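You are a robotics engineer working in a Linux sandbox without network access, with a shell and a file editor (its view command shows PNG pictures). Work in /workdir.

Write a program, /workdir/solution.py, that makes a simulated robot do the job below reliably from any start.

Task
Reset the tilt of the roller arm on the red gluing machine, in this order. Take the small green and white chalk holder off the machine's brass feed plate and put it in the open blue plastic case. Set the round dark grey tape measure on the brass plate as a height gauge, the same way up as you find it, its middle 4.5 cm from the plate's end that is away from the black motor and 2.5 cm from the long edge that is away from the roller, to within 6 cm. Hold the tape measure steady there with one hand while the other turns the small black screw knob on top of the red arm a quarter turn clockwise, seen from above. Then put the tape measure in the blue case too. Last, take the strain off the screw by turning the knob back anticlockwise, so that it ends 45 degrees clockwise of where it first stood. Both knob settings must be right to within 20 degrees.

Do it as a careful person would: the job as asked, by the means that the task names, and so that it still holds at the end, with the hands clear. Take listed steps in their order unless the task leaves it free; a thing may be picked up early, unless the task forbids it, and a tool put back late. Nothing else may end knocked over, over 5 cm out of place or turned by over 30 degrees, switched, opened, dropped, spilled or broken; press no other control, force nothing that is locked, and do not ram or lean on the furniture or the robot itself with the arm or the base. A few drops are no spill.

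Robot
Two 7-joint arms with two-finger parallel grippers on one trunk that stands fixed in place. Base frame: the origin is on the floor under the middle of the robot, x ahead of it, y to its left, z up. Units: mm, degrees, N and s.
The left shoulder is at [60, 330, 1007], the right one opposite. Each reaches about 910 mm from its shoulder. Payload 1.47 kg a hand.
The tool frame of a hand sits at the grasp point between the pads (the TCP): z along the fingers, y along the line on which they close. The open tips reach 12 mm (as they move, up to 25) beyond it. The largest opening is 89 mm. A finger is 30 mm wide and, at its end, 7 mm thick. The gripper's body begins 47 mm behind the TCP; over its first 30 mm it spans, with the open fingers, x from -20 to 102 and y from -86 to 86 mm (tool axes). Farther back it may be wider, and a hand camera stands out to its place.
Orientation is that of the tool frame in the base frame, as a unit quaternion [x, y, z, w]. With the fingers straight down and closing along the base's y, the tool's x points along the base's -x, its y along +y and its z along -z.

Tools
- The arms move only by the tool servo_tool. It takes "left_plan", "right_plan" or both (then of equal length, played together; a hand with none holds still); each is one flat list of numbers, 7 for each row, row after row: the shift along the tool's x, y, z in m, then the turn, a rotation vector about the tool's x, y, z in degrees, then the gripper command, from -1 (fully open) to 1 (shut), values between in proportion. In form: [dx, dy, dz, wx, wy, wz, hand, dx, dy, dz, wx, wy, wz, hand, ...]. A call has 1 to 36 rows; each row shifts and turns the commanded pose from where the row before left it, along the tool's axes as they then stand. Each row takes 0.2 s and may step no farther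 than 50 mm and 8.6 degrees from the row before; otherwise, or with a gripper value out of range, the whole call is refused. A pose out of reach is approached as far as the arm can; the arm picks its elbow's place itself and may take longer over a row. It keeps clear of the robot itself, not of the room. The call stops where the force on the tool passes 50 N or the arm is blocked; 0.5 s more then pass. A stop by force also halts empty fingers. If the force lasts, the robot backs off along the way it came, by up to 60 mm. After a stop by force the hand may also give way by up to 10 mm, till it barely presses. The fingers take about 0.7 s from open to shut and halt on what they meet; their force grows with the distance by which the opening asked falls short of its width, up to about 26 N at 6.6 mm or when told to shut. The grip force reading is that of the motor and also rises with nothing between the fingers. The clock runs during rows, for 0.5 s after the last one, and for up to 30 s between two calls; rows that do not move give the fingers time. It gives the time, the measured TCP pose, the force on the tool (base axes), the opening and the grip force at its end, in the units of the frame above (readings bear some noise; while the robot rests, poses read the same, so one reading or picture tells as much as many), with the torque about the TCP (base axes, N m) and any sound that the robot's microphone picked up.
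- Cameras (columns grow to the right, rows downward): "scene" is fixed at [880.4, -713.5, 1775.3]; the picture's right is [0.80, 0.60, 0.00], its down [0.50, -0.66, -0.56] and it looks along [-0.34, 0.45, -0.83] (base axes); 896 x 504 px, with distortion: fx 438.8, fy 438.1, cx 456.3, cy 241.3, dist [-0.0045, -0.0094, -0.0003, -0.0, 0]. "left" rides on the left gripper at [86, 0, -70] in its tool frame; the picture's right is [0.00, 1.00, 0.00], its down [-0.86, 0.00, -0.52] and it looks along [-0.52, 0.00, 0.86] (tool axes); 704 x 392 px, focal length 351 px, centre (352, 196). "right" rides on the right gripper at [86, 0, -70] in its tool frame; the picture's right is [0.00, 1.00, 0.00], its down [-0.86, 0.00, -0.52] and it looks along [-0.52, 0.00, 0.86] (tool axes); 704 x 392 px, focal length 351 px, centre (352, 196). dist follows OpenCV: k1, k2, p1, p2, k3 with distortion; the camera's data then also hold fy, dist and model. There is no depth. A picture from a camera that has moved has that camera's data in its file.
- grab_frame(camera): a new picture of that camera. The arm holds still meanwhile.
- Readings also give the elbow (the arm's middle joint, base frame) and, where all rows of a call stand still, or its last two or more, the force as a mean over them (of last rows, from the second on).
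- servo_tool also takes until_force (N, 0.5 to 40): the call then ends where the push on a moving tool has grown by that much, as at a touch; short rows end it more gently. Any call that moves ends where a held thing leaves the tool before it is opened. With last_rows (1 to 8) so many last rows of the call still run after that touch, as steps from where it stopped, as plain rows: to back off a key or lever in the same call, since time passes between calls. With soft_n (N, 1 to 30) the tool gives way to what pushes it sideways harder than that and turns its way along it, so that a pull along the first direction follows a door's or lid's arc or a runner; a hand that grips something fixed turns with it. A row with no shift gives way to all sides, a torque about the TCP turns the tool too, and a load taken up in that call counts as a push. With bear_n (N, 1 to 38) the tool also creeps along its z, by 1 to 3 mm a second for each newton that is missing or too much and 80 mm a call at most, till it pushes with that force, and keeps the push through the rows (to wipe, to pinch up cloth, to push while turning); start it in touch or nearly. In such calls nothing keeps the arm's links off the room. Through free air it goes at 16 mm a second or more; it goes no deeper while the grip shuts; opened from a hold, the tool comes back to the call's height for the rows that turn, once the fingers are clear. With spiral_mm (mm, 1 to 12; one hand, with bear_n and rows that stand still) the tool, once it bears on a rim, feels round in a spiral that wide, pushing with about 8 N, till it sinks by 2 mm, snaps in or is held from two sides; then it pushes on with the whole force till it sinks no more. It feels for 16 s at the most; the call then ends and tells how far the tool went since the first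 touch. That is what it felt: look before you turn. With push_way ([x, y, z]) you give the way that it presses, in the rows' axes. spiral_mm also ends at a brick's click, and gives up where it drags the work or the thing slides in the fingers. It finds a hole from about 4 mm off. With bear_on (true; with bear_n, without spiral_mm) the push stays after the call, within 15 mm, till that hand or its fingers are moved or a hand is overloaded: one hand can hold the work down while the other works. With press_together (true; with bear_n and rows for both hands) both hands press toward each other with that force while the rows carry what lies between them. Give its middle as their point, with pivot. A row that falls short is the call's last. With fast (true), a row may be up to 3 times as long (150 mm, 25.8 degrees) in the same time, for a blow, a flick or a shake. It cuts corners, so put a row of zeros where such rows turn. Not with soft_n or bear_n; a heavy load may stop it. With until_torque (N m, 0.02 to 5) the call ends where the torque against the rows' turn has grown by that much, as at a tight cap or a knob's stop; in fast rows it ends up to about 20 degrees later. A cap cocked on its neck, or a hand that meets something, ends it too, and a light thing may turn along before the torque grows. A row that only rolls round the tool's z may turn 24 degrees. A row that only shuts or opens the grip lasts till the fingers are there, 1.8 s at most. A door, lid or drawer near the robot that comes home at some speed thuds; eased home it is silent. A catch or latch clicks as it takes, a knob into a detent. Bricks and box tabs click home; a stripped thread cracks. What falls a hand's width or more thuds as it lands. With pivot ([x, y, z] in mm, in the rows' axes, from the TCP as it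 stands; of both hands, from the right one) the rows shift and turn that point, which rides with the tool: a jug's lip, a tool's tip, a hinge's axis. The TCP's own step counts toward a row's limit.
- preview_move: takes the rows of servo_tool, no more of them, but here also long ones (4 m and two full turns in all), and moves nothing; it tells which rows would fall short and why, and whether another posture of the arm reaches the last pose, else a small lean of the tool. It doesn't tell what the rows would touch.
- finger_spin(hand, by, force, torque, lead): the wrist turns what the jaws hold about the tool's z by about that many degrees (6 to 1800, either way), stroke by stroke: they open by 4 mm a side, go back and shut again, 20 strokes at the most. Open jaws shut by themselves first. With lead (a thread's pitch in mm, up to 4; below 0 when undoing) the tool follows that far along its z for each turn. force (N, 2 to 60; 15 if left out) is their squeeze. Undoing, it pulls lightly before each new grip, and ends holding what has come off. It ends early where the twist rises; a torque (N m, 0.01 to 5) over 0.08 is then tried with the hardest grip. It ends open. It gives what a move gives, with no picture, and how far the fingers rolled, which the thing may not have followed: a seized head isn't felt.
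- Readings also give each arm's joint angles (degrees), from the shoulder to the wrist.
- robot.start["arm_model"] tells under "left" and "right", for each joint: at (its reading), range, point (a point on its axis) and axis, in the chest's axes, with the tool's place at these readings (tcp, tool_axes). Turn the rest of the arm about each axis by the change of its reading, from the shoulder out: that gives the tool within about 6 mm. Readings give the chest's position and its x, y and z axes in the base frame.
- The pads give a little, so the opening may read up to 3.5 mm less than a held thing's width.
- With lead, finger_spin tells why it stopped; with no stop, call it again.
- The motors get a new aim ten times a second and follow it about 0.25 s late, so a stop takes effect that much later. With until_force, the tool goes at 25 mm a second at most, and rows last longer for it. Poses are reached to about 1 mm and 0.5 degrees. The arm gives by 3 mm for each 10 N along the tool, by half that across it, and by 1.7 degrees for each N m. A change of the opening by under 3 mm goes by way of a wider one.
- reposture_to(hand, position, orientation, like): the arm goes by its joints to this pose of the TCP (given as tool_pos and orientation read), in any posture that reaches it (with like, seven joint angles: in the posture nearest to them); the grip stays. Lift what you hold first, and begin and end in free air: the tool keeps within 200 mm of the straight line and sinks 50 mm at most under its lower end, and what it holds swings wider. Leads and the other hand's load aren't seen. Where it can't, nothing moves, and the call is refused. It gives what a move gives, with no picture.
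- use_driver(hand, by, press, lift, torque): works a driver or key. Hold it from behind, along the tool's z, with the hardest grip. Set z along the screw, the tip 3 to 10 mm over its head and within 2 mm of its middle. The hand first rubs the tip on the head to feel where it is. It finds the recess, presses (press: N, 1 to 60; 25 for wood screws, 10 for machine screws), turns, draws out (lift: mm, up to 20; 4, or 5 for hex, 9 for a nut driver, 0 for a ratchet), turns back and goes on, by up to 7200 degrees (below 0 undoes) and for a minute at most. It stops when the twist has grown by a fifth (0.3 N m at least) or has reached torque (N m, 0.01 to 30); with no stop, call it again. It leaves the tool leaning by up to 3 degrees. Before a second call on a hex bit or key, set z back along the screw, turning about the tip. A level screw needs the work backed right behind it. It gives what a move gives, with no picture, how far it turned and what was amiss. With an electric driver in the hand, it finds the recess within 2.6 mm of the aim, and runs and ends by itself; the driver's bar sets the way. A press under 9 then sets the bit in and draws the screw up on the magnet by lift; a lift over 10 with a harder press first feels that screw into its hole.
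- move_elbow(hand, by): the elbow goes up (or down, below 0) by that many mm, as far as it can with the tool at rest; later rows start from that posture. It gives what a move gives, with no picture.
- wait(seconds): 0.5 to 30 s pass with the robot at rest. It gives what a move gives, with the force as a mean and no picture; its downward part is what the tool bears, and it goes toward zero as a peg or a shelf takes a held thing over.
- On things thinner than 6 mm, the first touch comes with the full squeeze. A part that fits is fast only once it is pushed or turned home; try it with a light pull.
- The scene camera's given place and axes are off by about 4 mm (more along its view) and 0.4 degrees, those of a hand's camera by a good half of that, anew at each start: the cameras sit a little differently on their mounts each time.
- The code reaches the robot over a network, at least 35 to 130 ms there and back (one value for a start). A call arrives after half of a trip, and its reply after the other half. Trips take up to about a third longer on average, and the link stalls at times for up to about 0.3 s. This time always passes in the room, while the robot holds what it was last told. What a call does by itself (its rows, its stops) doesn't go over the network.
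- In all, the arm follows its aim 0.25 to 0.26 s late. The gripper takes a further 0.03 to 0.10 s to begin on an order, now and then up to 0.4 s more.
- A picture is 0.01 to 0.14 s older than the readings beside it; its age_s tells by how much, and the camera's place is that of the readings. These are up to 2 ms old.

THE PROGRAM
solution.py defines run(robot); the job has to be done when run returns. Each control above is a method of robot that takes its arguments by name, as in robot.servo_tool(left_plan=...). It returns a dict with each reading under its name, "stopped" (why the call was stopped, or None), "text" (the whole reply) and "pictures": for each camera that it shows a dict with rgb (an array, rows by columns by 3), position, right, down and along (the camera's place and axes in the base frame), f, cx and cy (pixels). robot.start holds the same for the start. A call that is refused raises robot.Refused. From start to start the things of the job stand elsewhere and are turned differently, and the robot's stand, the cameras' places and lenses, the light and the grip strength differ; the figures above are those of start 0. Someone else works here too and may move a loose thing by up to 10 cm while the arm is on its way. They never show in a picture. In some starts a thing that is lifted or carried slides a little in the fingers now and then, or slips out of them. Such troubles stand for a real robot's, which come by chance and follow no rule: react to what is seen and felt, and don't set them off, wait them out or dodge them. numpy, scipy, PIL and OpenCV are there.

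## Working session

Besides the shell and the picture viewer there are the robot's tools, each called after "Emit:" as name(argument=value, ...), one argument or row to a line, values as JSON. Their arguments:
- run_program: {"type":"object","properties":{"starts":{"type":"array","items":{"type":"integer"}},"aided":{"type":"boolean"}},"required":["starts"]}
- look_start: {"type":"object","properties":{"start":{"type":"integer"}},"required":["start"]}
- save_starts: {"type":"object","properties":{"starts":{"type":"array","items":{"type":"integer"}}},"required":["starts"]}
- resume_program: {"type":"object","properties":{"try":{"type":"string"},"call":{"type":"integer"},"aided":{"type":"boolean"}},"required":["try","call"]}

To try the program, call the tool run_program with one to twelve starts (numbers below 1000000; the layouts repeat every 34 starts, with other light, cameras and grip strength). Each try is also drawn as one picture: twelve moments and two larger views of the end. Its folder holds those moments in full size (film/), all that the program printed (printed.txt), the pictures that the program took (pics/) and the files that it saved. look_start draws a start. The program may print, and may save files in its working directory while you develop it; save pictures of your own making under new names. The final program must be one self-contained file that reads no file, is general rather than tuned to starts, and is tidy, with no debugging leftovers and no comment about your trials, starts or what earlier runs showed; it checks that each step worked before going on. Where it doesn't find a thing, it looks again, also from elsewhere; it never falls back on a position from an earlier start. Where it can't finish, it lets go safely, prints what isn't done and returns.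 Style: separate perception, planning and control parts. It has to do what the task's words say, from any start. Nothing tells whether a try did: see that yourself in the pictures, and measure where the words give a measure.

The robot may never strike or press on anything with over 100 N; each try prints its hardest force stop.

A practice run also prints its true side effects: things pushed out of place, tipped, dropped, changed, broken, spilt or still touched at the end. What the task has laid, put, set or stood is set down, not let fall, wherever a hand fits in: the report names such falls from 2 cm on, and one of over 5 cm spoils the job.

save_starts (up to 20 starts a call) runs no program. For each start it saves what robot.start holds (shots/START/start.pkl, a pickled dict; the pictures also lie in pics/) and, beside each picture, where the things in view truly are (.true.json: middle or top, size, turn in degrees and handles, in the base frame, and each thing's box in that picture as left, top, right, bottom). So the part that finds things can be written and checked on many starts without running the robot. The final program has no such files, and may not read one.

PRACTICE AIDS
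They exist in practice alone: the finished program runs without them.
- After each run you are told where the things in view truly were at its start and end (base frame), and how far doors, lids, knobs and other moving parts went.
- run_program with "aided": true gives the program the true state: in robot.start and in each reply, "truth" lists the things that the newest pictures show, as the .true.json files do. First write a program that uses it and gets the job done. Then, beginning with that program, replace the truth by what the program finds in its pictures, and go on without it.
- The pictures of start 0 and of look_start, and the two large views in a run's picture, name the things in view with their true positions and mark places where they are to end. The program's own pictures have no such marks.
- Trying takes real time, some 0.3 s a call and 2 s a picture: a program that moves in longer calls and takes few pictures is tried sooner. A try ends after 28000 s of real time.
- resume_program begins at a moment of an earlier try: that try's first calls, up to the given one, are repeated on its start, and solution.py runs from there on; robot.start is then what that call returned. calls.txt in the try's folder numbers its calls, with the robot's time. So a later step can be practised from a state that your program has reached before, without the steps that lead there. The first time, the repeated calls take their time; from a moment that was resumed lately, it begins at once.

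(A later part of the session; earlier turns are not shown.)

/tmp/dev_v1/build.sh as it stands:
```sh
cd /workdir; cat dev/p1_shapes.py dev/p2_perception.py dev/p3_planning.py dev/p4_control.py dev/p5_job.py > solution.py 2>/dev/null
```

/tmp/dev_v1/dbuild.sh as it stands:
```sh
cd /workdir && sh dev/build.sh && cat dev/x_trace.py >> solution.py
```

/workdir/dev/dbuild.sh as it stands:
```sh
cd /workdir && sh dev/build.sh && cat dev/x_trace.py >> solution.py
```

```bash
cd /workdir; cat dev/p2_perception.py
```

```text
# ======================================================================================================
# Perception
# ======================================================================================================

Sighting = namedtuple("Sighting", "pose score")


def ramp(value, low, high):
    return np.clip((value - low) / (high - low), 0, 1)


def redness(r, g, b):
    return ramp((r - np.maximum(g, b)) / (r + 20), 0.35, 0.5)


def brassiness(r, g, b):
    return ramp((np.minimum(r, g) - b) / (g + 20), 0.15, 0.3) * ramp(g / (r + 1), 0.68, 0.78)


def blueness(r, g, b):
    return ramp((b - r) / (b + 30), 0.2, 0.6)


def greenness(r, g, b):
    return ramp((g - np.maximum(r, b)) / (g + 30), 0.0, 0.2)


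def lightness(r, g, b):
    return np.log(np.minimum(np.minimum(r, g), b) + 15)


def darkness(r, g, b):
    return 1 - ramp(np.maximum(np.maximum(r, g), b), 75, 110)


def greyness(r, g, b):
    top = np.maximum(np.maximum(r, g), b)
    return 1 - ramp((top - np.minimum(np.minimum(r, g), b)) / (top + 30), 0.15, 0.3)


def dullness(r, g, b):
    return greyness(r, g, b) * (1 - ramp(np.maximum(np.maximum(r, g), b), 140, 200))


class View:
    """A picture with its camera. `hidden` lists groups of points whose hulls cover the room in it."""

    def __init__(self, picture, hidden=()):
        axes = np.column_stack([picture[key] for key in ("right", "down", "along")])
        self.given = self.pose = Pose(picture["position"], Rotation.from_matrix(axes).as_matrix())
        self.focal = np.array([picture["f"], picture.get("fy", picture["f"])])
        self.centre = np.array([picture["cx"], picture["cy"]])
        self.radial = picture.get("dist", (0, 0))[:2]
        self.raw = np.ascontiguousarray(picture["rgb"], np.uint8)
        self.rgb = cv2.GaussianBlur(self.raw.astype(np.float32), (0, 0), 0.7)
        free = np.ones(self.raw.shape[:2], np.uint8)
        for points in hidden:
            ahead = points[self.pose.local(points)[:, 2] > 10]
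            cv2.fillConvexPoly(free, cv2.convexHull(self.project(ahead).astype(np.int32)), 0)
        self.free = cv2.erode(free, np.ones((13, 13), np.uint8))

    def remount(self, mount):
        self.pose = self.given @ mount

    def project(self, points):
        local = self.pose.local(points)
        flat = local[..., :2] / np.maximum(local[..., 2:], 1.0)
        r2 = np.minimum(np.sum(flat * flat, -1, keepdims=True), 2.0)
        return self.centre + self.focal * flat * (1 + self.radial[0] * r2 + self.radial[1] * r2 * r2)

    @staticmethod
    def _pick(image, pixels, method):
        at = np.clip(pixels - 0.5, -9, 9999).astype(np.float32)
        picked = cv2.remap(image, at.reshape(-1, pixels.shape[-2], 2), None, method)
        return picked.reshape(pixels.shape[:-1] + image.shape[2:])

    def colours(self, pixels):
        return self._pick(self.rgb, pixels, cv2.INTER_LINEAR)

    def shows(self, pixels):
        return self._pick(self.free, pixels, cv2.INTER_NEAREST) > 0


def calibrate_mount(views):
    """How a hand camera sits on its mount, from the features that its pictures have in common."""
    sift, matcher = cv2.SIFT_create(1500), cv2.BFMatcher()
    features = []
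    for view in views:
        keys, descriptors = sift.detectAndCompute(cv2.cvtColor(view.raw, cv2.COLOR_RGB2GRAY), view.free)
        if len(keys) > 20:
            flat = (np.array([key.pt for key in keys]) + 0.25 - view.centre) / view.focal
            features.append((view.given, unit(np.c_[flat, np.ones(len(flat))]), descriptors))

    def misses(mount, a, rays_a, b, rays_b):
        a, b = a @ mount, b @ mount
        return 350 * np.sum(unit(np.cross(b.p - a.p, rays_a @ a.R.T)) * (rays_b @ b.R.T), 1)

    def as_mount(x):
        return Pose(x[:3], turn(x[3:], 1))

    pairs = []
    for (a, rays_a, marks_a), (b, rays_b, marks_b) in itertools.combinations(features, 2):
        same = np.array([(m.queryIdx, m.trainIdx) for m, n in matcher.knnMatch(marks_a, marks_b, 2)
                         if m.distance < 0.7 * n.distance])
        if a.distance(b) > 40 and len(same) >= 15:
            same = same[np.abs(misses(Pose(), a, rays_a[same[:, 0]], b, rays_b[same[:, 1]])) < 8]
            pairs.append((a, rays_a[same[:, 0]], b, rays_b[same[:, 1]]))

    def residuals(x):
        mount = as_mount(x)
        return np.concatenate([misses(mount, *pair) for pair in pairs] + [x * np.repeat([0.2, 1.6], 3)])

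    return as_mount(least_squares(residuals, np.zeros(6), loss="cauchy", f_scale=0.4).x)


def scan(views, pattern, frame, xs, ys, yaws, count=1):
    """The best places of a colour pattern on the grid xs by ys of the frame, each with its best yaw.

    The pattern is given `at(feature, points)`, the mean of a colour feature over some points of its shape.
    """
    step, maps = xs[1] - xs[0], {}

    def level(feature, z, pad):
        if (feature, z, pad) not in maps:
            gx, gy = np.meshgrid(*(a[0] + step * np.arange(-pad, len(a) + pad) for a in (xs, ys)))
            points = frame(np.stack([gx, gy, np.full(gx.shape, z)], -1))
            total, weight = np.zeros(gx.shape, np.float32), np.zeros(gx.shape, np.float32)
            for view in views:
                pixels = view.project(points)
                shown = view.shows(pixels)
                total += shown * feature(*np.moveaxis(view.colours(pixels), -1, 0))
                weight += shown
            maps[feature, z, pad] = np.stack([total / np.maximum(weight, 1), np.minimum(weight, 1)])
        return maps[feature, z, pad]

    def at(feature, points, yaw):
        pad = int(np.hypot(points[:, 0], points[:, 1]).max() / step) + 1
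        cells = pad + np.round(points @ turn(Z, yaw).T[:, :2] / step).astype(int)
        total, shown = sum(level(feature, z, pad)[:, j:j + len(ys), i:i + len(xs)]
                           for (i, j), z in zip(cells, points[:, 2]))
        return total / np.where(shown >= 0.6 * len(points), shown, np.nan)

    scores = np.nan_to_num([pattern(lambda feature, points: at(feature, points, yaw)) for yaw in yaws], nan=-9)
    found = []
    for _ in range(count):
        k, j, i = np.unravel_index(scores.argmax(), scores.shape)
        found.append(Sighting(frame @ upright((xs[i], ys[j], 0), yaws[k]), float(scores[k, j, i])))
        scores[np.ix_(np.abs(wrap(yaws - yaws[k])) < 25, np.abs(ys - ys[j]) < 25, np.abs(xs - xs[i]) < 25)] = -9
    return found


def edge_score(views, outline, pose, reach):
    """A function that tells, from 0 to 1, how well the outline lies on edges at poses near this one."""
    probes = []
    for view in views:
        segments = outline(pose.local(view.pose.p))
        counts = np.ceil(np.linalg.norm(segments[:, 1] - segments[:, 0], axis=1) / 2).astype(int)
        ways = np.repeat(unit(segments[:, 1] - segments[:, 0]), counts, axis=0)
        points = np.vstack([a + (b - a) * (np.arange(n)[:, None] + 0.5) / n for (a, b), n in zip(segments, counts)])
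        pixels = view.project(pose(points))
        across = reach * unit(view.project(pose(points + ways)) - pixels + 1e-9)[:, ::-1] * (1, -1)
        shown = view.shows(pixels + across) & view.shows(pixels - across)
        if shown.mean() > 0.3:
            probes.append((view, points[shown], across[shown]))

    def score(near):
        strengths = [np.zeros(1)]
        for view, points, across in probes:
            pixels = view.project(near(points))
            a, b = view.colours(np.stack([pixels + across, pixels - across]))
            strengths.append(np.tanh(np.linalg.norm(a - b, axis=1) / (0.3 * np.mean(a + b, 1) + 15)))
        return float(np.concatenate(strengths).mean())

    return score


def fit(views, outline, pose, shifts=(X, Y), axes=(Z,), reaches=(3.0, 1.5, 1.0)):
    """Shift the pose along some ways and turn it about some axes till the outline lies on the pictures' edges."""
    size = np.linalg.norm(outline(500 * Z), axis=-1).max()
    pixel = np.mean([view.pose.distance(pose) / view.focal[0] for view in views])
    zoom, free = max(1.0, 0.5 / pixel), len(shifts) + len(axes)

    def moved(x):
        return Pose(pose.p + x[:len(shifts)] @ shifts, turn(x[len(shifts):] @ axes, np.degrees(1 / size)) @ pose.R)

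    for reach in zoom * np.array(reaches):
        score = edge_score(views, outline, pose, reach)
        simplex = np.vstack([np.zeros(free), np.eye(free) * reach * pixel])
        best = minimize(lambda x: -score(moved(x)), np.zeros(free), method="Nelder-Mead",
                        options=dict(initial_simplex=simplex, xatol=0.05, fatol=1e-4))
        pose = moved(best.x)
    return Sighting(pose, edge_score(views, outline, pose, 2 * zoom)(pose))


def span(half, step):
    return np.arange(-half, half + step / 2, step)


def machine_pattern(at):
    """A red arm in line with a bare roller, and brass beside that."""
    arm, cross_arm = grid(range(145, 280, 22), (40, 58), 48), grid(170, (-45, 5, 20), 39)
    plate, roller = grid(range(-75, 80, 30), (-20, 0), 0), grid(range(-60, 100, 30), 49, 48)
    return (at(redness, arm) + 0.5 * at(redness, cross_arm) + at(brassiness, plate) - at(redness, roller)
            - at(redness, plate) - at(brassiness, grid(range(-75, 80, 30), -50, 0))
            - 0.5 * at(redness, grid(range(165, 180, 10), (-30, -18), 85)))


def case_pattern(at):
    """A blue rectangle with no blue round it."""
    rim = np.vstack([grid((-44, 44), span(50, 25), 12), grid(span(22, 22), (-52, 52), 12)])
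    sides = [grid(s * 64, span(50, 25), 12) for s in (-1, 1)] + [grid(span(44, 22), s * 72, 12) for s in (-1, 1)]
    return at(blueness, rim) - sum(at(blueness, side) for side in sides) / 2


def tape_pattern(at):
    """A grey band with a light button and light caps, on the black table."""
    button = at(lightness, Tape.BUTTON + grid((-3, 3), (-3, 3), 0))
    crown = np.vstack([grid(x, (-8, 0, 8), z) for x, z in ((-18, 30), (-8, 34), (2, 34))])
    band = at(lightness, crown)
    caps = np.minimum(*(at(lightness, grid((-10, 0, 10), y, 24)) for y in (-18, 18)))
    around = ring(np.zeros(3), 55 * X, 40 * Y, 14)
    flanks = np.maximum(*(at(lightness, grid((-20, 0, 20), y, 24)) for y in (-32, 32)))
    steps = np.minimum([button - band, 1.5 * (band - at(lightness, around)), caps - flanks], 0.8)
    return (steps.min(0) + steps.mean(0)) / 2 * at(greyness, crown) * at(darkness, around) ** 2


def shaded_tape_pattern(at):
    """A dull grey band with a light button, on brass or in the case."""
    crown = np.vstack([grid(x, (-9, 0, 9), z) for x, z in ((-29, 19), (-18, 30), (-8, 34), (2, 34))])
    body = np.vstack([crown, grid(29, (-12, 12), 19), grid(14, (-12, 12), 30)])
    button = at(lightness, Tape.BUTTON + grid((-3, 3), (-3, 3), 0)) - at(lightness, crown)
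    around = np.vstack([grid((-25, 0, 25), (-27, 27), 19), grid((-48, 48), (-8, 8), 0)])
    steps = np.minimum([button, at(dullness, body) - at(dullness, around)], 0.8)
    return (steps.min(0) + steps.mean(0)) / 2 * at(dullness, crown)


def rolled_tape_pattern(at):
    """A grey band, lighter than the black table or duller than anything else round it."""
    band = np.vstack([grid(x, (-10, 0, 10), z) for x, z in ((-22, 24), (-8, 32), (8, 32), (22, 24))])
    sides = [grid((-20, 0, 20), y, 24) for y in (-29, 29)] + [grid(x, (-10, 0, 10), 0) for x in (-50, 50)]
    on_black = np.mean([np.minimum(at(lightness, band) - at(lightness, side), 0.6) for side in sides], 0)
    around = np.vstack(sides)
    return at(greyness, band) * np.maximum(1.5 * on_black * at(darkness, around),
                                           at(dullness, band) - at(dullness, around))


def lying_tape_pattern(at):
    """A light grey disc in a dark grey ring."""
    cap, rim = ring(17 * Z, 23 * X, 23 * Y), ring(15 * Z, 30.5 * X, 30.5 * Y)
    steps = [at(lightness, inner) - at(lightness, outer) for inner, outer in zip(np.split(cap, 4), np.split(rim, 4))]
    return (np.min(steps, 0) + np.mean(steps, 0)) * at(greyness, cap) * at(greyness, rim)


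def green_bar_pattern(at):
    """A plain green side of the chalk holder."""
    along = span(21, 7)
    around = np.vstack([grid(along, (-13, 13), 5.5), grid((-33, 33), (-3, 3), 5.5)])
    return at(greenness, grid(span(24, 8), (-3, 0, 3), 5.5)) - 1.5 * at(greenness, around)


def chalk_pattern(at):
    """A white strip in a green frame."""
    along = span(21, 7)
    strip = grid(along, 0, 5.5)
    borders = [grid(along, y, 5.5) for y in (-5.3, 5.3)] + [grid((-26.3, 26.3), (-2, 2), 5.5)]
    green = sum(at(greenness, border) for border in borders) / 3 - at(greenness, strip)
    ridge = at(lightness, strip) - np.maximum.reduce([at(lightness, border) for border in borders])
    return np.minimum(2 * green, ridge) + 0.3 * (2 * green + ridge)


def find_machine(views, shoulder):
    """Search the arm's reach for the red machine with its brass plate, at any bench height."""
    found = [scan(views, machine_pattern, Pose((*shoulder[:2], z)), np.arange(200, 1000, 12.0), span(800, 12),
                  np.arange(0, 360, 8))[0] for z in shoulder[2] - np.arange(40, 250, 40)]
    best = max(found, key=lambda sighting: sighting.score)
    return best.pose if best.score > 1.0 else None


def fit_machine(views, rough):
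    pose = max((scan(views, machine_pattern, rough.shifted(z * Z), span(40, 4), span(40, 4), span(12, 2))[0]
                for z in span(80, 10)), key=lambda sighting: sighting.score).pose
    pose = fit(views, Machine.outline, pose, shifts=(X, Y, Z), reaches=(7, 3.5, 1.8)).pose
    score = edge_score(views, Machine.outline, pose, 2.0)
    pose = max((pose.shifted(pose.R @ (x * X)) for x in span(40, 1.5)), key=score)
    return fit(views, Machine.outline, pose, shifts=(X, Y, Z), reaches=(2.5, 1.5, 1))


def fit_knob(view, rough):
    """The knob's pose. Its yaw is that of some lobe."""
    plain = fit([view], lambda eye: Knob.outline(eye, lobes=0), rough, reaches=(5, 3)).pose
    starts = [plain @ upright((0, 0, 0), yaw) for yaw in np.linspace(0, Knob.PERIOD, 6, endpoint=False)]
    best = max((fit([view], Knob.outline, start, reaches=(2, 1.2)) for start in starts),
               key=lambda sighting: sighting.score)
    return best.pose if best.score > 0.55 and best.pose.distance(rough) < 10 else None


def point_chalk(views, pose):
    """Turn the holder's pose end for end if the chalk tip shows at its other end."""
    return max((pose, pose @ upright((0, 0, 0), 180)),
               key=lambda either: edge_score(views, Chalk.tip_outline, either, 1.5)(either))


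def blade_score(views, tape):
    """From 1, where the blade's yellow end shows just as the pose has it, to -1; 0 if it would face away."""
    lines = tape(Tape.BLADE + grid(0, span(6, 2), span(10, 1)).reshape(7, -1, 3))
    scores = []
    for view in views:
        if unit(tape.local(view.pose.p) - Tape.BLADE)[0] > 0.4:
            yellow = brassiness(*np.moveaxis(view.colours(view.project(lines)), -1, 0)).mean(0)
            scores.append(min(1, 5 * np.max(yellow[5:-5] - np.maximum(yellow[:-10], yellow[10:])) - 1))
    return max(-1, *scores) if scores else 0


def has_rolled(views, tape):
    """Whether the blade shows on top of a tape measure that otherwise looks upright."""
    return any(blade_score(views, tape @ Pose(R=turn(Z, yaw) @ turn(Y, -roll))) > 0.3
               for yaw in (0, 180) for roll in range(75, 170, 12))


Looks = namedtuple("Looks", "step yaws pattern_needed edges_needed")
LOOKS = {Case: Looks(4.0, np.arange(0, 180, 8), 0.45, 0.75),
         Chalk: Looks(1.3, np.arange(0, 180, 4), 0.5, 0.55),
         Tape: Looks(2.5, np.arange(0, 360, 12), 0.25, 0.6)}


def search(views, shape, pattern, frame, half_x, half_y):
    """The best sighting of a thing that rests on a patch round the origin of the frame, or None."""
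    looks = LOOKS[shape]
    hints = scan(views, pattern, frame.shifted(shape.RISE * Z), span(half_x, looks.step), span(half_y, looks.step),
                 looks.yaws, count=6 if shape is Tape else 2)
    found = []
    for hint in hints:
        if hint.score > looks.pattern_needed:
            pixel = np.mean([view.pose.distance(hint.pose) / view.focal[0] for view in views])
            pose, edges = fit(views, shape.outline, hint.pose, reaches=(max(2.5, looks.step / pixel), 1.5, 1))
            if edges > looks.edges_needed:
                found.append(Sighting(pose, edges + 0.3 * hint.score))
    return max(found, key=lambda sighting: sighting.score, default=None)


def find(views, shape, scene, middle, half):
    """The pose of a loose thing on any surface within `half` of the middle, or None."""
    patterns = {Case: case_pattern, Chalk: chalk_pattern, Tape: tape_pattern}
    patches = [(views, patterns[shape], Pose((*middle[:2], scene.table)), half, half)]
    if shape is not Case:
        patterns[Tape] = shaded_tape_pattern
        machine = scene.machine
        near_side = [view for view in views if machine.local(view.pose.p)[1] < 50]
        far_side = [view for view in views if machine.local(view.pose.p)[1] > 50]
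        raised = [(near_side, machine, 110, 42), (far_side, machine @ Pose((0, 95, Machine.FAR_PLATE)), 110, 28)]
        if Case in scene.things:
            raised.append((views, scene.things[Case], *Case.INSIDE))
        patches += [(some, patterns[shape], frame, x, y) for some, frame, x, y in raised
                    if some and np.all(np.abs(frame.local(middle)[:2]) < (x + half, y + half))]
    found = [search(some, shape, *patch) for some, *patch in patches]
    if found[0] and not scene.is_open_table(found[0].pose.p, shape):
        found.pop(0)
    best = max(filter(None, found), key=lambda sighting: sighting.score, default=None)
    if best and shape is Chalk:
        return point_chalk(views, best.pose)
    return None if not best or shape is Tape and has_rolled(views, best.pose) else best.pose


Rest = namedtuple("Rest", "pattern rise yaws turns")      # a way to lie, and the turns that its pattern leaves open
RESTS = {Chalk: [Rest(chalk_pattern, Chalk.RISE, np.arange(0, 180, 4), [np.eye(3)]),
                 Rest(green_bar_pattern, Chalk.RISE, np.arange(0, 180, 6), [turn(X, 180)])],
         Tape: [Rest(rolled_tape_pattern, Tape.RISE, np.arange(0, 180, 12),
                     [turn(Z, yaw) @ turn(Y, roll) for yaw in (0, 180) for roll in range(0, 360, 15)]),
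                Rest(lying_tape_pattern, Tape.SPAN[1][1], np.zeros(1),
                     [turn(Z, yaw) @ turn(X, roll) for yaw in range(0, 360, 15) for roll in (90, -90)])]}


def range_in(views, shape, rest, hint, eye):
    """The best full pose along the line of sight from the eye through the hint."""
    def merit(sighting):
        return sighting.score + (0.08 * blade_score(views, sighting.pose) if shape is Tape else 0)

    ray = (eye - hint.p) / (eye - hint.p)[2]
    starts = []
    for R in rest.turns:
        score = edge_score(views, shape.outline, hint @ Pose(R=R), 4.0)
        poses = [Pose(hint.p + up * ray, hint.R @ R) for up in span(32, 4)]
        starts.append(max((Sighting(pose, score(pose)) for pose in poses), key=lambda sighting: sighting.score))
    axes = (Z, hint.R[:, 1]) if shape is Chalk else (X, Y, Z)
    best = max((fit(views, shape.outline, start.pose, (X, Y, Z), axes, (5, 3, 1.5))
                for start in sorted(starts, key=merit)[-4:]), key=merit)
    return Sighting(best.pose, merit(best))


def find_fallen(views, shape, scene, middle, half):
    """The pose of a thing that may lie any way up at any level, or None. It takes two pictures or more."""
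    looks, hints = LOOKS[shape], []
    steps = span(half, max(looks.step, half / 200))
    for view, rest, level in itertools.product(views, RESTS[shape], scene.table + np.array([5, 35, Machine.RISE])):
        hint, = scan([view], rest.pattern, Pose((*middle[:2], level + rest.rise)), steps, steps, rest.yaws)
        if hint.score > looks.pattern_needed:
            hints.append((hint, rest, view.pose.p))
    found = [range_in(views, shape, rest, hint.pose, eye)
             for hint, rest, eye in sorted(hints, key=lambda item: -item[0].score)[:4]]
    best = max(found, key=lambda sighting: sighting.score, default=None)
    if not best or best.score < looks.edges_needed or underside(shape, best.pose) < scene.table - 6:
        return None
    pose = best.pose.shifted(max(0, scene.table - underside(shape, best.pose)) * Z)
    return point_chalk(views, pose) if shape is Chalk else pose


def confirm(view, shape, pose):
    """The pose refined, if the picture shows the thing still there; else None."""
    seen = fit([view], shape.outline, pose, reaches=(4, 2, 1.2))
    still = seen.pose.distance(pose) < 5 and seen.pose.angle(pose) < 6
    return seen.pose if still and seen.score > LOOKS[shape].edges_needed - 0.08 else None
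```

```bash
cd /workdir; cat dev/p3_planning.py; cat dev/c.sh dev/ed.py dev/tr.py
```

```text
# ======================================================================================================
# Planning
# ======================================================================================================

Grasp = namedtuple("Grasp", "shape tool opening width held score")    # held: the thing's pose in the tool frame
Spot = namedtuple("Spot", "tool thing score")
HOVER = 65.0        # how far from a thing the hand stops for its last look
EASE = 10.0         # how much the fingers open to let go


class Scene:
    """What is known of the room."""

    def __init__(self, machine):
        self.machine, self.table, self.things = machine, machine.p[2] - Machine.RISE, {}

    def solids(self, without=None):
        table = Box(Pose(), (-2000, 2000), (-2000, 2000), (0, self.table))
        loose = [solid for shape, pose in self.things.items() if shape is not without for solid in shape.solids(pose)]
        return [table] + Machine.solids(self.machine) + loose

    def under(self, point):
        """The point straight below this one on the first solid surface."""
        line = point - np.arange(0, point[2] - self.table + 4, 2.0)[:, None] * Z
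        return line[np.argmax(clearance(line[:, None], Machine.solids(self.machine) + self.solids()[:1]) <= 0)]

    def is_open_table(self, point, shape):
        """Whether a thing of that shape could rest on the table itself there."""
        point, case = np.array([*point[:2], self.table + 10]), self.things.get(Case)
        in_case = shape is not Case and case and np.all(np.abs(case.local(point)[:2]) < Case.INSIDE)
        return not in_case and Box(self.machine, *Machine.BOARD).distance(point) > -9.5


def clearance(points, solids, floor=None, cap=40.0):
    """The least distance from the solids of each set of points. The surface at level `floor` is left out."""
    points = np.array(points, float)
    if floor is not None:
        points[..., 2] = np.maximum(points[..., 2], floor + 8)
    flat = points.reshape(-1, 3)
    middle = flat.mean(0)
    spread = np.linalg.norm(flat - middle, axis=1).max()
    least = np.full(points.shape[:-2], cap)
    for solid in solids:
        if solid.distance(middle) < spread + cap:
            least = np.minimum(least, solid.distance(points).min(-1))
    return least


def tool_axes(facing, pitch=0.0, roll=0.0):
    """Fingers down with the camera toward `facing`; the pitch swings the fingers that way."""
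    return turn(Z, facing) @ turn(Y, -pitch) @ turn(X, roll) @ np.diag([1.0, -1.0, -1.0])


def lean_and_facing(R):
    axis = np.cross(-Z, R[:, 2])
    lean = np.degrees(np.arctan2(np.linalg.norm(axis), -R[2, 2])) * unit(axis + 1e-12)
    return lean, azimuth(turn(lean, -1) @ R[:, 0])


def between(a, b, step, angle_step):
    """Poses from a to b in small steps; the wrist never rolls round the back."""
    (lean_a, facing_a), (lean_b, facing_b) = lean_and_facing(a.R), lean_and_facing(b.R)
    swing = np.hypot(np.linalg.norm(lean_b - lean_a), facing_b - facing_a)
    count = int(max(a.distance(b) / step, swing / angle_step)) + 1
    return [Pose(a.p + t * (b.p - a.p),
                 turn(lean_a + t * (lean_b - lean_a), 1) @ tool_axes(facing_a + t * (facing_b - facing_a)))
            for t in np.arange(1, count + 1) / count]


class Arm:
    """What an arm can reach."""
    STRETCH = (205.0, 648.9)                      # of the wrist from the shoulder
    HAND, OFFSET = 247.0, 76.0                    # of the TCP from the wrist, along the tool and across it

    def __init__(self, start, side):
        chest = Pose(start["chest position"], np.transpose(start["chest axes"]))
        self.shoulder = chest(start["arm_model"][side]["point"][1])

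    def bearing(self, point):
        return azimuth(point - self.shoulder)

    def stretch(self, point, R):
        out = point - self.shoulder
        along = out @ R[:, 2]
        return np.hypot(along - self.HAND, np.sqrt(np.sum(out * out, -1) - along ** 2) - self.OFFSET)

    def reaches(self, point, R, spare=5.0):
        stretch = self.stretch(point, R)
        return (stretch > self.STRETCH[0]) & (stretch < self.STRETCH[1] - spare)

    def wrist_roll(self, tool):
        return abs(wrap(lean_and_facing(tool.R)[1] - self.bearing(tool.p)))

    def within_reach(self, tool, spare=4.0):
        """The pose, drawn in toward the shoulder or pushed out as far as needed."""
        way = heading(self.bearing(tool.p)) * np.sign(np.mean(self.STRETCH) - self.stretch(tool.p, tool.R))
        shifts = np.arange(0, 300, 1.0)[:, None] * way
        return tool.shifted(shifts[np.argmax(self.reaches(tool.p + shifts, tool.R, spare))])


def plan_look(arm, eye, target, points, solids, facing=None, aside=0.0):
    """The tool pose whose camera, at the eye or as near as it safely gets, has the target just above the
    fingers, or by some degrees to their side."""
    up = heading(arm.bearing(target) if facing is None else facing)
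    for _ in range(120):
        along = unit(target - eye)
        down = -unit(up - along * (up @ along))
        camera = Pose(eye, np.column_stack([np.cross(down, along), down, along]) @ turn(Y, aside) @ turn(X, -8))
        tool = camera @ Gripper.CAMERA.inverse()
        if not arm.reaches(tool.p, tool.R, spare=14):
            eye = eye + 5 * unit(arm.within_reach(tool, spare=15).p - tool.p + 1e-9)
        elif clearance([tool(points)], solids)[0] < 35:
            eye = eye + 10 * Z
        else:
            return tool
    raise Trouble("there is no place for the camera")


def plan_route(arm, corners, points, solids, step, low):
    """Poses by way of the corners, raised as far as needed to keep the points, given in the tool frame, clear.
    A low route also sinks as far as it can."""
    start, goal = corners[0], corners[-1]
    line = [start] + [pose for a, b in zip(corners, corners[1:]) for pose in between(a, b, step, 7)]
    ends = clearance([start(points), goal(points)], solids)
    slopes = step * np.abs(np.subtract.outer(*[np.arange(len(line))] * 2))
    levels = np.array([pose.p[2] for pose in line])
    if low:
        levels[1:-1] = min(start.p[2], goal.p[2]) - 150
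    for _ in range(80):
        levels = np.max(levels - slopes, axis=1)
        route = [pose if pose in (start, goal) and level == pose.p[2]
                 else arm.within_reach(Pose((*pose.p[:2], level), pose.R), spare=2) for pose, level in zip(line, levels)]
        from_ends = np.array([[pose.distance(start), pose.distance(goal)] for pose in route])
        lack = np.minimum(30, (ends - 2 + 0.2 * from_ends).min(1)) - clearance([pose(points) for pose in route], solids)
        if np.all(lack <= 0):
            return [pose for a, b in zip([start] + route, route + [goal]) if a.distance(b) + a.angle(b) > 0.1
                    for pose in between(a, b, 1.5 * step, 8)] or [goal]
        levels += np.where(lack > 0, np.maximum(lack, 6), 0)
    raise Trouble("there is no clear way for the hand")


def plan_exit(machine, a, b):
    """The corners that keep a carry between the machine and the table off the rollers."""
    over = [pose for pose in (a, b) if machine.local(pose.p)[0] > -130]
    if len(over) != 1:
        return []
    return [Pose(machine((-170, *machine.local(over[0].p)[1:])), over[0].R)]


def plan_approach(arm, tool, points, solids, floor):
    """Where to hover before going in to the tool pose in a straight line, and that line's clearance."""
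    options, across = [], tool.R[:, 1]
    for back in (Z, -tool.R[:, 2], unit(Z - 0.4 * heading(arm.bearing(tool.p))), unit(Z - 0.6 * tool.R[:, 0])):
        back = unit(back - across * (back @ across))
        if arm.reaches(tool.p + HOVER * back, tool.R):
            line = [tool(points) + length * back for length in (0, 6, 12, 20, 30, 45, HOVER)]
            options.append((float(clearance(line, solids, floor, cap=8.0).min()), tool.shifted(HOVER * back)))
    return max(options, key=lambda option: round(option[0], 1), default=(-np.inf, None))


def plan_lift(arm, tool, points, solids, floor):
    """Two legs that take the points out from under whatever overhangs them, then up."""
    ways = [Z] + [unit(Z + out * heading(yaw)) for out in (0.5, 1.2, 4) for yaw in range(0, 360, 30)]
    options = []
    for way in ways:
        for length in (15, 30):
            corner = tool.shifted(length * way)
            top = arm.within_reach(corner.shifted(HOVER * Z))
            if arm.reaches(corner.p, tool.R, spare=2):
                line = [pose(points) for a, b in ((tool, corner), (corner, top)) for pose in between(a, b, 6, 9)]
                gaps = clearance(line, solids, floor, cap=7.0)
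                options.append((gaps.min() + 0.3 * gaps.mean() + way[2] - length / 100, corner, top))
        if options and options[0][0] > 9:
            break
    if not options:
        raise Trouble("the arm cannot lift from there")
    return max(options, key=lambda option: option[0])[1:]


def solids_round(scene, shape):
    """The solids that a hand must avoid at a thing, and the level that it rests on."""
    pose = scene.things[shape]
    floor = pose.p[2] - shape.RISE if shape is Chalk else underside(shape, pose)
    under = np.array([*pose.p[:2], floor + 5])
    return [solid for solid in scene.solids(without=shape) if solid.distance(under) > 0], floor


def chalk_grasps(arm, scene, least_room, least_pad):
    """Grasps across the holder or from end to end, with that much room and pad area at least; best first."""
    chalk = Chalk.unrolled(scene.things[Chalk])
    solids, floor = solids_round(scene, Chalk)
    (back, front), (left, right), zs = Chalk.SPAN
    heights = np.linspace(*zs, 12)
    ways = [(yaw, right - left, grid(span(24 if chalk.tilt < 5 else 6, 6), 0, 0), (0, -6, 6, -12, 12), 0.0,
             [grid(np.arange(back, 27, 2), y, heights) for y in (left, right)]) for yaw in (0, 180)]
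    ways += [(yaw, front - back, grid((front + back) / 2, span(12, 3), 0), (0, -3, 3), 3.0,
              [grid(x, span(5, 2), heights) for x in (back, front)]) for yaw in (90, -90) if chalk.tilt < 5]
    grasps = []
    for yaw, width, aims, rolls, cost, faces in ways:
        facing, tip = wrap(chalk.yaw + yaw), Gripper.tip(width)
        if abs(wrap(facing - arm.bearing(chalk.p))) > 120:
            continue
        for pitch, roll in itertools.product(range(-50, 51, 10), rolls):
            R = tool_axes(facing, pitch, roll)
            places = chalk(aims) - tip * R[:, 2]
            places[:, 2] = floor + 1.5 - (Gripper.points(width) @ R.T)[:, 2].min()
            places = places[arm.reaches(places, R)]
            if not len(places):
                continue
            on_pads = [(chalk(face) - places[:, None]) @ R for face in faces]
            pad = np.minimum(*(2 * np.sum((np.abs(q[..., 0]) < Gripper.HALF_WIDTH) & (q[..., 2] < tip), 1)
                               for q in on_pads))
            for gap in (7.0, 4.0):
                room = clearance(Gripper.points(width + 2 * gap) @ R.T + places[:, None], solids, floor, cap=gap)
                off_middle = np.linalg.norm((places + tip * R[:, 2] - chalk.p)[:, :2], axis=1)
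                scores = (np.minimum(room, 6) + np.minimum(pad, 200) / 50 - cost - off_middle / 20
                          - abs(pitch) / 50 - abs(roll) / 10 - abs(wrap(facing - arm.bearing(chalk.p))) / 150)
                good = (room >= least_room) & (pad >= least_pad)
                if good.any():
                    best = np.argmax(np.where(good, scores, -np.inf))
                    tool = Pose(places[best], R)
                    grasps.append(Grasp(Chalk, tool, width + 2 * gap, width, tool.inverse() @ chalk, scores[best]))
    return sorted(grasps, key=lambda grasp: -grasp.score)


def plan_drag(arm, scene):
    """Where shut finger tips are to press on the holder, and the shift that takes it to free plate; or None."""
    chalk, machine = Chalk.unrolled(scene.things[Chalk]), scene.machine
    x, y, z = machine.local(chalk.p)
    shift = machine.R @ (np.clip(x, -45, 25) - x, (max(y, 103) if y > 50 else -7) - y, 0)
    if z < -10 or np.linalg.norm(shift) < 6:
        return None
    solids, floor = solids_round(scene, Chalk)
    points, options = Gripper.points(0), []
    leans = [(pitch, 0) for pitch in (10, 20, 30, 40)] + [(0, roll) for roll in range(-30, 31, 5)]
    for yaw, (pitch, roll) in itertools.product(range(0, 360, 30), leans):
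        R = tool_axes(wrap(chalk.yaw + yaw), pitch, roll)
        edge = grid(-15 if pitch else (-12, 0, 12), 7 * np.sign(roll), Gripper.tip(0)) @ R.T
        along = np.repeat((0, -12, 12), len(edge))
        places = chalk(along[:, None] * X + Chalk.RISE * Z) - np.tile(edge, (3, 1))
        able = arm.reaches(places, R) & arm.reaches(places + 30 * Z, R) & arm.reaches(places + shift, R)
        if able.any() and arm.wrist_roll(Pose(chalk.p, R)) < 120:
            room = np.minimum(*(clearance(points @ R.T + places[able, None] + by, solids, floor, cap=6.0)
                                for by in (0, shift)))
            options += [(gap - abs(off) / 10 - (pitch + abs(roll)) / 30, Pose(place, R))
                        for gap, off, place in zip(room, along[able], places[able]) if gap > 1.5]
    return (max(options, key=lambda option: option[0])[1], shift) if options else None


def tape_grasps(arm, scene):
    """Grasps on the tape measure's flat sides or, if it lies on one, from hook to back; best first."""
    tape = scene.things[Tape]
    solids, floor = solids_round(scene, Tape)
    lying = abs(tape.R[2, 1]) > 0.7
    width, across = (np.ptp(Tape.SPAN[0]), tape.R[:, 0]) if lying else (np.ptp(Tape.SPAN[1]), tape.R[:, 1])
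    aims = [-5 * tape.R[:, 2]] if lying else [10 * Z, 18 * Z]
    grasps = []
    for side, pitch, aim, gap in itertools.product((1, -1), range(-30, 61, 10), aims, (8.5,) if lying else (14, 7)):
        facing = wrap(azimuth(side * across) + 90)
        R = turn(heading(facing), -np.degrees(np.arcsin(side * across[2]))) @ tool_axes(facing, pitch)
        tool = Pose(tape.p + aim - 5 * R[:, 2], R)
        tool = tool.shifted(max(0, floor + 4 - tool(Gripper.points(width))[:, 2].min()) * Z)
        if arm.reaches(tool.p, R) and arm.wrist_roll(tool) < 120:
            room = float(clearance(tool(Gripper.points(width + 2 * gap)), solids, floor, cap=8.0))
            score = min(room, gap) + gap / 10 - abs(pitch - 10) / 30 - aim[2] / 10 - arm.wrist_roll(tool) / 100
            if room > 1.5:
                grasps.append(Grasp(Tape, tool, width + 2 * gap, width, tool.inverse() @ tape, score))
    return sorted(grasps, key=lambda grasp: -grasp.score)


def plan_rest(arm, scene, grasp):
    """A spot on the free table for the held thing, as nearly upright as the hand can turn it; or None."""
    def pitch_for(up):
        return np.degrees(np.arctan2(up[0], -up[2]))

    wanted = pitch_for(grasp.held.R[:, 2])
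    pitch = np.clip(wanted, -30, 60)
    lying = grasp.shape is Tape and abs(grasp.held.R[1, 0]) > 0.7
    if lying and abs(wanted - pitch) > 15:
        pitch = pitch_for(grasp.held.R[:, 1] * np.sign(grasp.tool.R[2] @ grasp.held.R[:, 1]))
    hand = np.vstack([Gripper.points(grasp.width), Gripper.points(grasp.width + EASE)])
    solids, spots = scene.solids(without=grasp.shape), []
    for place in scene.machine(Machine.FREE_TABLE):
        tool = Pose(place, tool_axes(arm.bearing(place), pitch))
        tool = tool.shifted((scene.table - underside(grasp.shape, tool @ grasp.held)) * Z)
        if all(arm.reaches(tool.p + up * Z, tool.R, spare=20) for up in (0, 90)):
            thing = tool @ grasp.held
            room = float(clearance(np.vstack([tool(hand), thing(grasp.shape.POINTS)]), solids[1:], cap=90.0))
            if room > 15 and tool(hand)[:, 2].min() > scene.table + 1:
                spots.append(Spot(tool, thing, room / 20 - tool.distance(grasp.tool) / 300 - thing.tilt / 4))
    return max(spots, key=lambda spot: spot.score, default=None)


def spots_in_case(arm, case, grasp):
    """For each way to set a held thing down in the case: the tool's axes, and in rows its places,
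    their room to the walls, and the points of fingers and thing that are then below the rim."""
    body = grasp.held(grasp.shape.POINTS)
    hand = np.vstack([Gripper.points(grasp.width + EASE), Gripper.points(grasp.width)])
    for yaw, (slope, roll) in itertools.product(range(0, 360, 10), grasp.shape.LEANS):
        R = case.R @ turn(Z, yaw) @ turn(Y, slope) @ turn(X, roll) @ grasp.held.R.T
        if R[2, 2] > -0.6 or not arm.reaches(case.p + 30 * Z, R, spare=-40):
            continue
        wrist_roll = arm.wrist_roll(Pose(case.p, R))
        inner = case.R.T @ R
        thing_low, hand_low = (body @ inner[2]).min(), (hand @ inner[2]).min()
        if wrist_roll > 115 or thing_low - hand_low > 4:
            continue
        points = np.vstack([body, hand]) @ inner.T - min(thing_low, hand_low) * Z
        low = points[points[:, 2] < Case.RIM + 6]
        least, most = -Case.INSIDE - low[:, :2].min(0), Case.INSIDE - low[:, :2].max(0)
        if np.any(most - least < 6):
            continue
        inset = np.minimum(6, (most - least) / 2)
        shifts = grid(*np.linspace(least + inset, most - inset, 5).T, 0)
        places = case(shifts - min(thing_low, hand_low) * Z)
        able = arm.reaches(places, R) & arm.reaches(places + 45 * Z, R)
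        if able.any():
            cost = abs(slope) / 8 + abs(roll) / 30 + wrist_roll / 150
            room = np.minimum(shifts[:, :2] - least, most - shifts[:, :2]).min(1)
            yield R, places[able], room[able], case(low + shifts[able, None]), cost


def tape_room(arm, case):
    """A function that tells for sets of points how far the tape measure could stay from them in the case."""
    stands = []
    for pitch in (10, 30, 40):
        held = Pose(14 * Z, tool_axes(0, pitch)).inverse()
        for R, places, _, _, _ in spots_in_case(arm, case, Grasp(Tape, None, None, 32.0, held, 0)):
            stands += [Pose(place, R) @ held for place in places[::2]]
    stands = {(*np.round(stand.p[:2] / 5), round(stand.yaw / 10) % 18): stand for stand in stands}.values()
    origins = np.array([stand.p[:2] for stand in stands]).reshape(-1, 2)
    axes = np.array([stand.R[:2, :2] for stand in stands]).reshape(-1, 2, 2)

    def room(points):
        local = np.einsum("nskj,kji->nski", points[:, :, None, :2] - origins, axes)
        return (np.abs(local) - np.array(Tape.SPAN)[:2, 1]).max(-1).min(1).max(-1, initial=-99)

    return room


def plan_stow(arm, scene, grasp, room_left=None):
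    """The best spot in the case for the held thing, or None. It keeps clear of what is in there or will be."""
    others = [solid for other in (Chalk, Tape) if other is not grasp.shape and other in scene.things
              for solid in other.solids(scene.things[other])]
    axis = grasp.held(grid(np.linspace(*grasp.shape.SPAN[0], 5), 0, 0))
    best = None
    for R, places, room, low, cost in spots_in_case(arm, scene.things[Case], grasp):
        if best and 6 + 4 - cost <= best.score:
            continue
        apart = room_left(axis @ R.T + places[:, None]) - 6 if room_left else clearance(low, others)
        scores = np.minimum(np.minimum(room, apart), 6) + np.minimum(apart, 16) / 4 - cost
        k = np.argmax(scores)
        if apart[k] > 0 and (not best or scores[k] > best.score):
            best = Spot(Pose(places[k], R), Pose(places[k], R) @ grasp.held, scores[k])
    return best


def plan_stand(arm, scene, grasp, stands):
    """The best of the given poses on the plate for the held tape measure, or None; they come best first."""
    solids, spots = scene.solids(without=Tape), []
    points = Gripper.points(grasp.width + EASE)
    for rank, stand in enumerate(stands):
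        for thing in (stand, stand @ upright((0, 0, 0), 180)):
            tool = thing @ grasp.held.inverse()
            if arm.reaches(tool.p, tool.R) and arm.reaches(tool.p + 25 * Z, tool.R) and arm.wrist_roll(tool) < 90:
                room = float(clearance(tool(points), solids, stand.p[2] - Tape.RISE, cap=5.0))
                if room > 1.5:
                    spots.append(Spot(tool, thing, room - rank))
    return max(spots, key=lambda spot: spot.score, default=None)


def plan_pick(arm, scene, shape, grasps, plan_spot):
    """Of the grasps, the best that can be got into and also has a spot to go to; with its hover pose."""
    solids, floor = solids_round(scene, shape)
    solids += shape.solids(scene.things[shape])
    best, best_score, tried = None, -np.inf, set()
    for grasp in grasps:
        kind = tuple(np.round(grasp.tool.R.ravel(), 2))
        if kind in tried or (best and shape is Chalk and len(tried) >= 8):
            continue
        room, hover = plan_approach(arm, grasp.tool, Gripper.points(grasp.opening), solids, floor)
        if room > 1.5:
            tried.add(kind)
            spot = plan_spot(grasp)
            if spot and grasp.score + spot.score + min(room, 4) > best_score:
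                best, best_score = (grasp, hover), grasp.score + spot.score + min(room, 4)
    return best


def gauge_stand(machine, holder, x):
    """The pose of the tape measure at x along the plate, edge on to the arm that is to hold it."""
    middle = machine((x, Machine.LANE, Tape.RISE))
    return upright(middle, holder.bearing(middle))


def plan_pinch(arm, tape):
    """The pose in which the outstretched arm has its finger tips farthest along the tape measure's sides,
    and how far along that is."""
    facing = tape.yaw + 180 * (abs(wrap(tape.yaw - arm.bearing(tape.p))) > 90)
    R, way = tool_axes(wrap(facing), 66), heading(facing)
    places = tape.p - 2 * Z - np.arange(25, 250, 0.25)[:, None] * way
    tool = Pose(places[np.argmax(arm.reaches(places, R, spare=0.3))], R)
    if not arm.reaches(tool.p, R, spare=0):
        return tool, -np.inf
    return tool, float(np.max((tool(Gripper.finger(32, 1)) - tape.p) @ way)) + Tape.SPAN[0][1]


def plan_gauge(machine, holder):
    """The stand nearest to the asked one at which the holding hand gets a good pinch, or the last safe one."""
    for x in np.arange(Machine.GAUGE[0], Machine.LAST_STAND - 0.1, -1):
        stand = gauge_stand(machine, holder, x)
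        if plan_pinch(holder, stand)[1] >= 11:
            break
    return stand


def plan_stroke(arm, knob, angle):
    """Poses that turn the knob clockwise by the angle, about its upright axis."""
    middle = arm.bearing(knob.p) + 6
    facings = np.linspace(middle + angle / 2, middle - angle / 2, int(abs(angle) / 3) + 2)
    for pitch in (50, 55, 60, 65):
        poses = [Pose(knob(2 * Z), tool_axes(facing, pitch)) for facing in facings]
        if all(arm.reaches(pose.p + up * Z, pose.R) for pose in poses for up in (0, HOVER)):
            return poses
    raise Trouble("the knob is out of reach")


sed -n "$2p" /workdir/runs/$1/trace.txt | sed -e 's/servo_tool //; s/follow<//; s/stopped in row/row/; s/; the commanded pose.*line, as far along as the tool got//; s/; the commanded pose is now the measured one//; s/the force on the tool changed by as much as was asked/TOUCH/; s/ tNone//g; s/\.0\b//g; s/(right hand)://; s/look_from<look_closely<locate/LOC/; s/grab_frame //; s/until_force/uf/; s/ \[rolle -0\]//; s/  */ /g' | cut -c1-${3:-230}
def sub(f,a,b,n=1):
    s=open(f).read(); assert s.count(a)==n,(f,a,s.count(a)); open(f,'w').write(s.replace(a,b))
def cut(f,a,b,new):
    s=open(f).read(); i=s.index(a); j=s.index(b,i) if b else len(s); open(f,'w').write(s[:i]+new+s[j:])
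P1,P2,P3,P4,P5=['/workdir/dev/'+n for n in('p1_shapes.py','p2_perception.py','p3_planning.py','p4_control.py','p5_job.py')]
from data import *
import re
def load(R):
    """pictures of a traced aided run: list of (caller, view, truth dict), scene"""
    lines=open(f'/workdir/runs/{R}/trace.txt').read().splitlines()
    fs=sorted(glob.glob(f'/workdir/runs/{R}/pics/*_right.png'))[1:]
    out=[];o=89;k=0
    for l in lines:
        m=re.search(r' R n=.* o=([\d.]+)',l)
        if m: o=float(m.group(1))
        if 'grab_frame' in l:
            T={n.strip():(np.array(eval(p)),float(y),t) for n,p,y,t in re.findall(r'\[(\w+) +(\[[^\]]*\]) y([-\d.]+) t(\w+)\]',l)}
            out.append((l.split()[1],handview(fs[k],o),T,int(l.split()[0]),fs[k])); k+=1
    cf=f'/tmp/cal_{R}.pkl'
    S=[v for c,v,*_ in out if 'survey' in c]
    if not os.path.exists(cf):
        mount=calibrate_mount(S[-8:]); [v.remount(mount) for v in S]
        pickle.dump((mount,max((fit_machine(S[-4:],upright(p,-45)) for p in ((779,-416,881),(743,-452,881))),key=lambda s:s.score).pose),open(cf,'wb'))
    mount,m=pickle.load(open(cf,'rb'))
    for o in out: o[1].remount(mount)
    return out,Scene(m)
```

```bash
cd /workdir; sh dev/dbuild.sh; python -c "import solution"; wc -l solution.py
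```

```text
1828 solution.py
```

Emit:
run_program(
  starts=[0,2],
  aided=true,
)

```text
start 0: the program ran to its end; ended at 656 s after 310 calls; force stops 0; side effects: none; picture: runs/017_start0/film.png
truly, at the start (base frame, mm): chalk holder middle [798.0, -420.0, 887.0], turned -22.0 degrees; blue case top [685.0, 55.0, 724.0], turned 44.0 degrees; tape measure middle [412.0, -163.0, 753.0], turned 173.0 degrees; brass feed plate top [779.0, -416.0, 881.0], turned -135.0 degrees; roller gap knob middle [883.0, -554.0, 963.0], turned to -0.0 degrees (shut -180.0, open 540.0)
truly, at the end (base frame, mm): chalk holder middle [702.0, 34.0, 729.0], turned 34.0 degrees; blue case top [685.0, 55.0, 724.0], turned 44.0 degrees; tape measure middle [673.0, 63.0, 757.0], turned 34.0 degrees; brass feed plate top [779.0, -416.0, 881.0], turned -135.0 degrees; roller gap knob middle [883.0, -554.0, 963.0], turned to 45.4 degrees (shut -180.0, open 540.0)
truly, parts that move: roller gap knob turns from -180 (shut) to 540 (open) degrees: -0 at the start, -0 to 88.9 on the way, 45.4 at the end; pressure roller turns from 0 (shut) to 360 (open) degrees: 0 at the start, 0 to 0 on the way, -0 at the end; glue roller turns from 0 (shut) to 360 (open) degrees: 0 at the start, 0 to 0 on the way, 0 at the end; glue valve turns from 65 (shut) to 0 (open) degrees: 65 at the start, 65 to 65 on the way, 65 at the end; pressure arm turns from 0 (shut) to 14 (open) degrees: -0 at the start, -0 to 0.5 on the way, 0.3 at the end; gap screw slides from -3 (shut) to 7 (open) mm: -0 at the start, -0 to -0 on the way, -0 at the end
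Trouble: the tape measure slipped out of the fingers
Trouble: the tape measure does not show where it was seen
Trouble: the tape measure did not come to rest where it should
Trouble: the tape measure did not come to rest where it should
Trouble: the tape measure does not stand where the left hand can take it
The job is done.

start 2: the program ran to its end; ended at 718 s after 209 calls; force stops 0; side effects: none; picture: runs/017_start2/film.png
truly, at the start (base frame, mm): chalk holder middle [795.0, -464.0, 887.0], turned -54.0 degrees; blue case top [509.0, 21.0, 724.0], turned -179.0 degrees; tape measure middle [429.0, -231.0, 753.0], turned 48.0 degrees; brass feed plate top [779.0, -416.0, 881.0], turned -135.0 degrees; roller gap knob middle [883.0, -554.0, 963.0], turned to -0.0 degrees (shut -180.0, open 540.0)
truly, at the end (base frame, mm): chalk holder middle [515.0, 49.0, 729.0], turned 31.0 degrees; blue case top [509.0, 21.0, 724.0], turned -179.0 degrees; tape measure middle [737.0, -393.0, 915.0], turned -47.0 degrees; brass feed plate top [779.0, -416.0, 881.0], turned -135.0 degrees; roller gap knob middle [883.0, -554.0, 963.0], turned to -0.0 degrees (shut -180.0, open 540.0)
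truly, parts that move: roller gap knob turns from -180 (shut) to 540 (open) degrees: -0 at the start, -0 to -0 on the way, -0 at the end; pressure roller turns from 0 (shut) to 360 (open) degrees: 0 at the start, 0 to 0 on the way, 0 at the end; gap screw slides from -3 (shut) to 7 (open) mm: -0 at the start, -0 to -0 on the way, -0 at the end; glue roller turns from 0 (shut) to 360 (open) degrees: 0 at the start, 0 to 0 on the way, 0 at the end; glue valve turns from 65 (shut) to 0 (open) degrees: 65 at the start, 65 to 65 on the way, 65 at the end; pressure arm turns from 0 (shut) to 14 (open) degrees: -0 at the start, -0 to -0 on the way, -0 at the end
Trouble: the machine was not made out clearly
Trouble: the machine was not made out clearly
Trouble: the machine was not made out clearly
Trouble: the right arm fell short of its aim
Trouble: there is no place for the camera
Trouble: there is no place for the camera
Trouble: there is no place for the camera
Trouble: there is no place for the camera
Trouble: there is no place for the camera
Trouble: there is no place for the camera
Trouble: there is no place for the camera
Not done: set the tape measure on the plate; hold the tape measure and turn the knob a quarter turn clockwise; put the tape measure in the case; turn the knob back to 45 degrees; see that both things still lie in the case
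```

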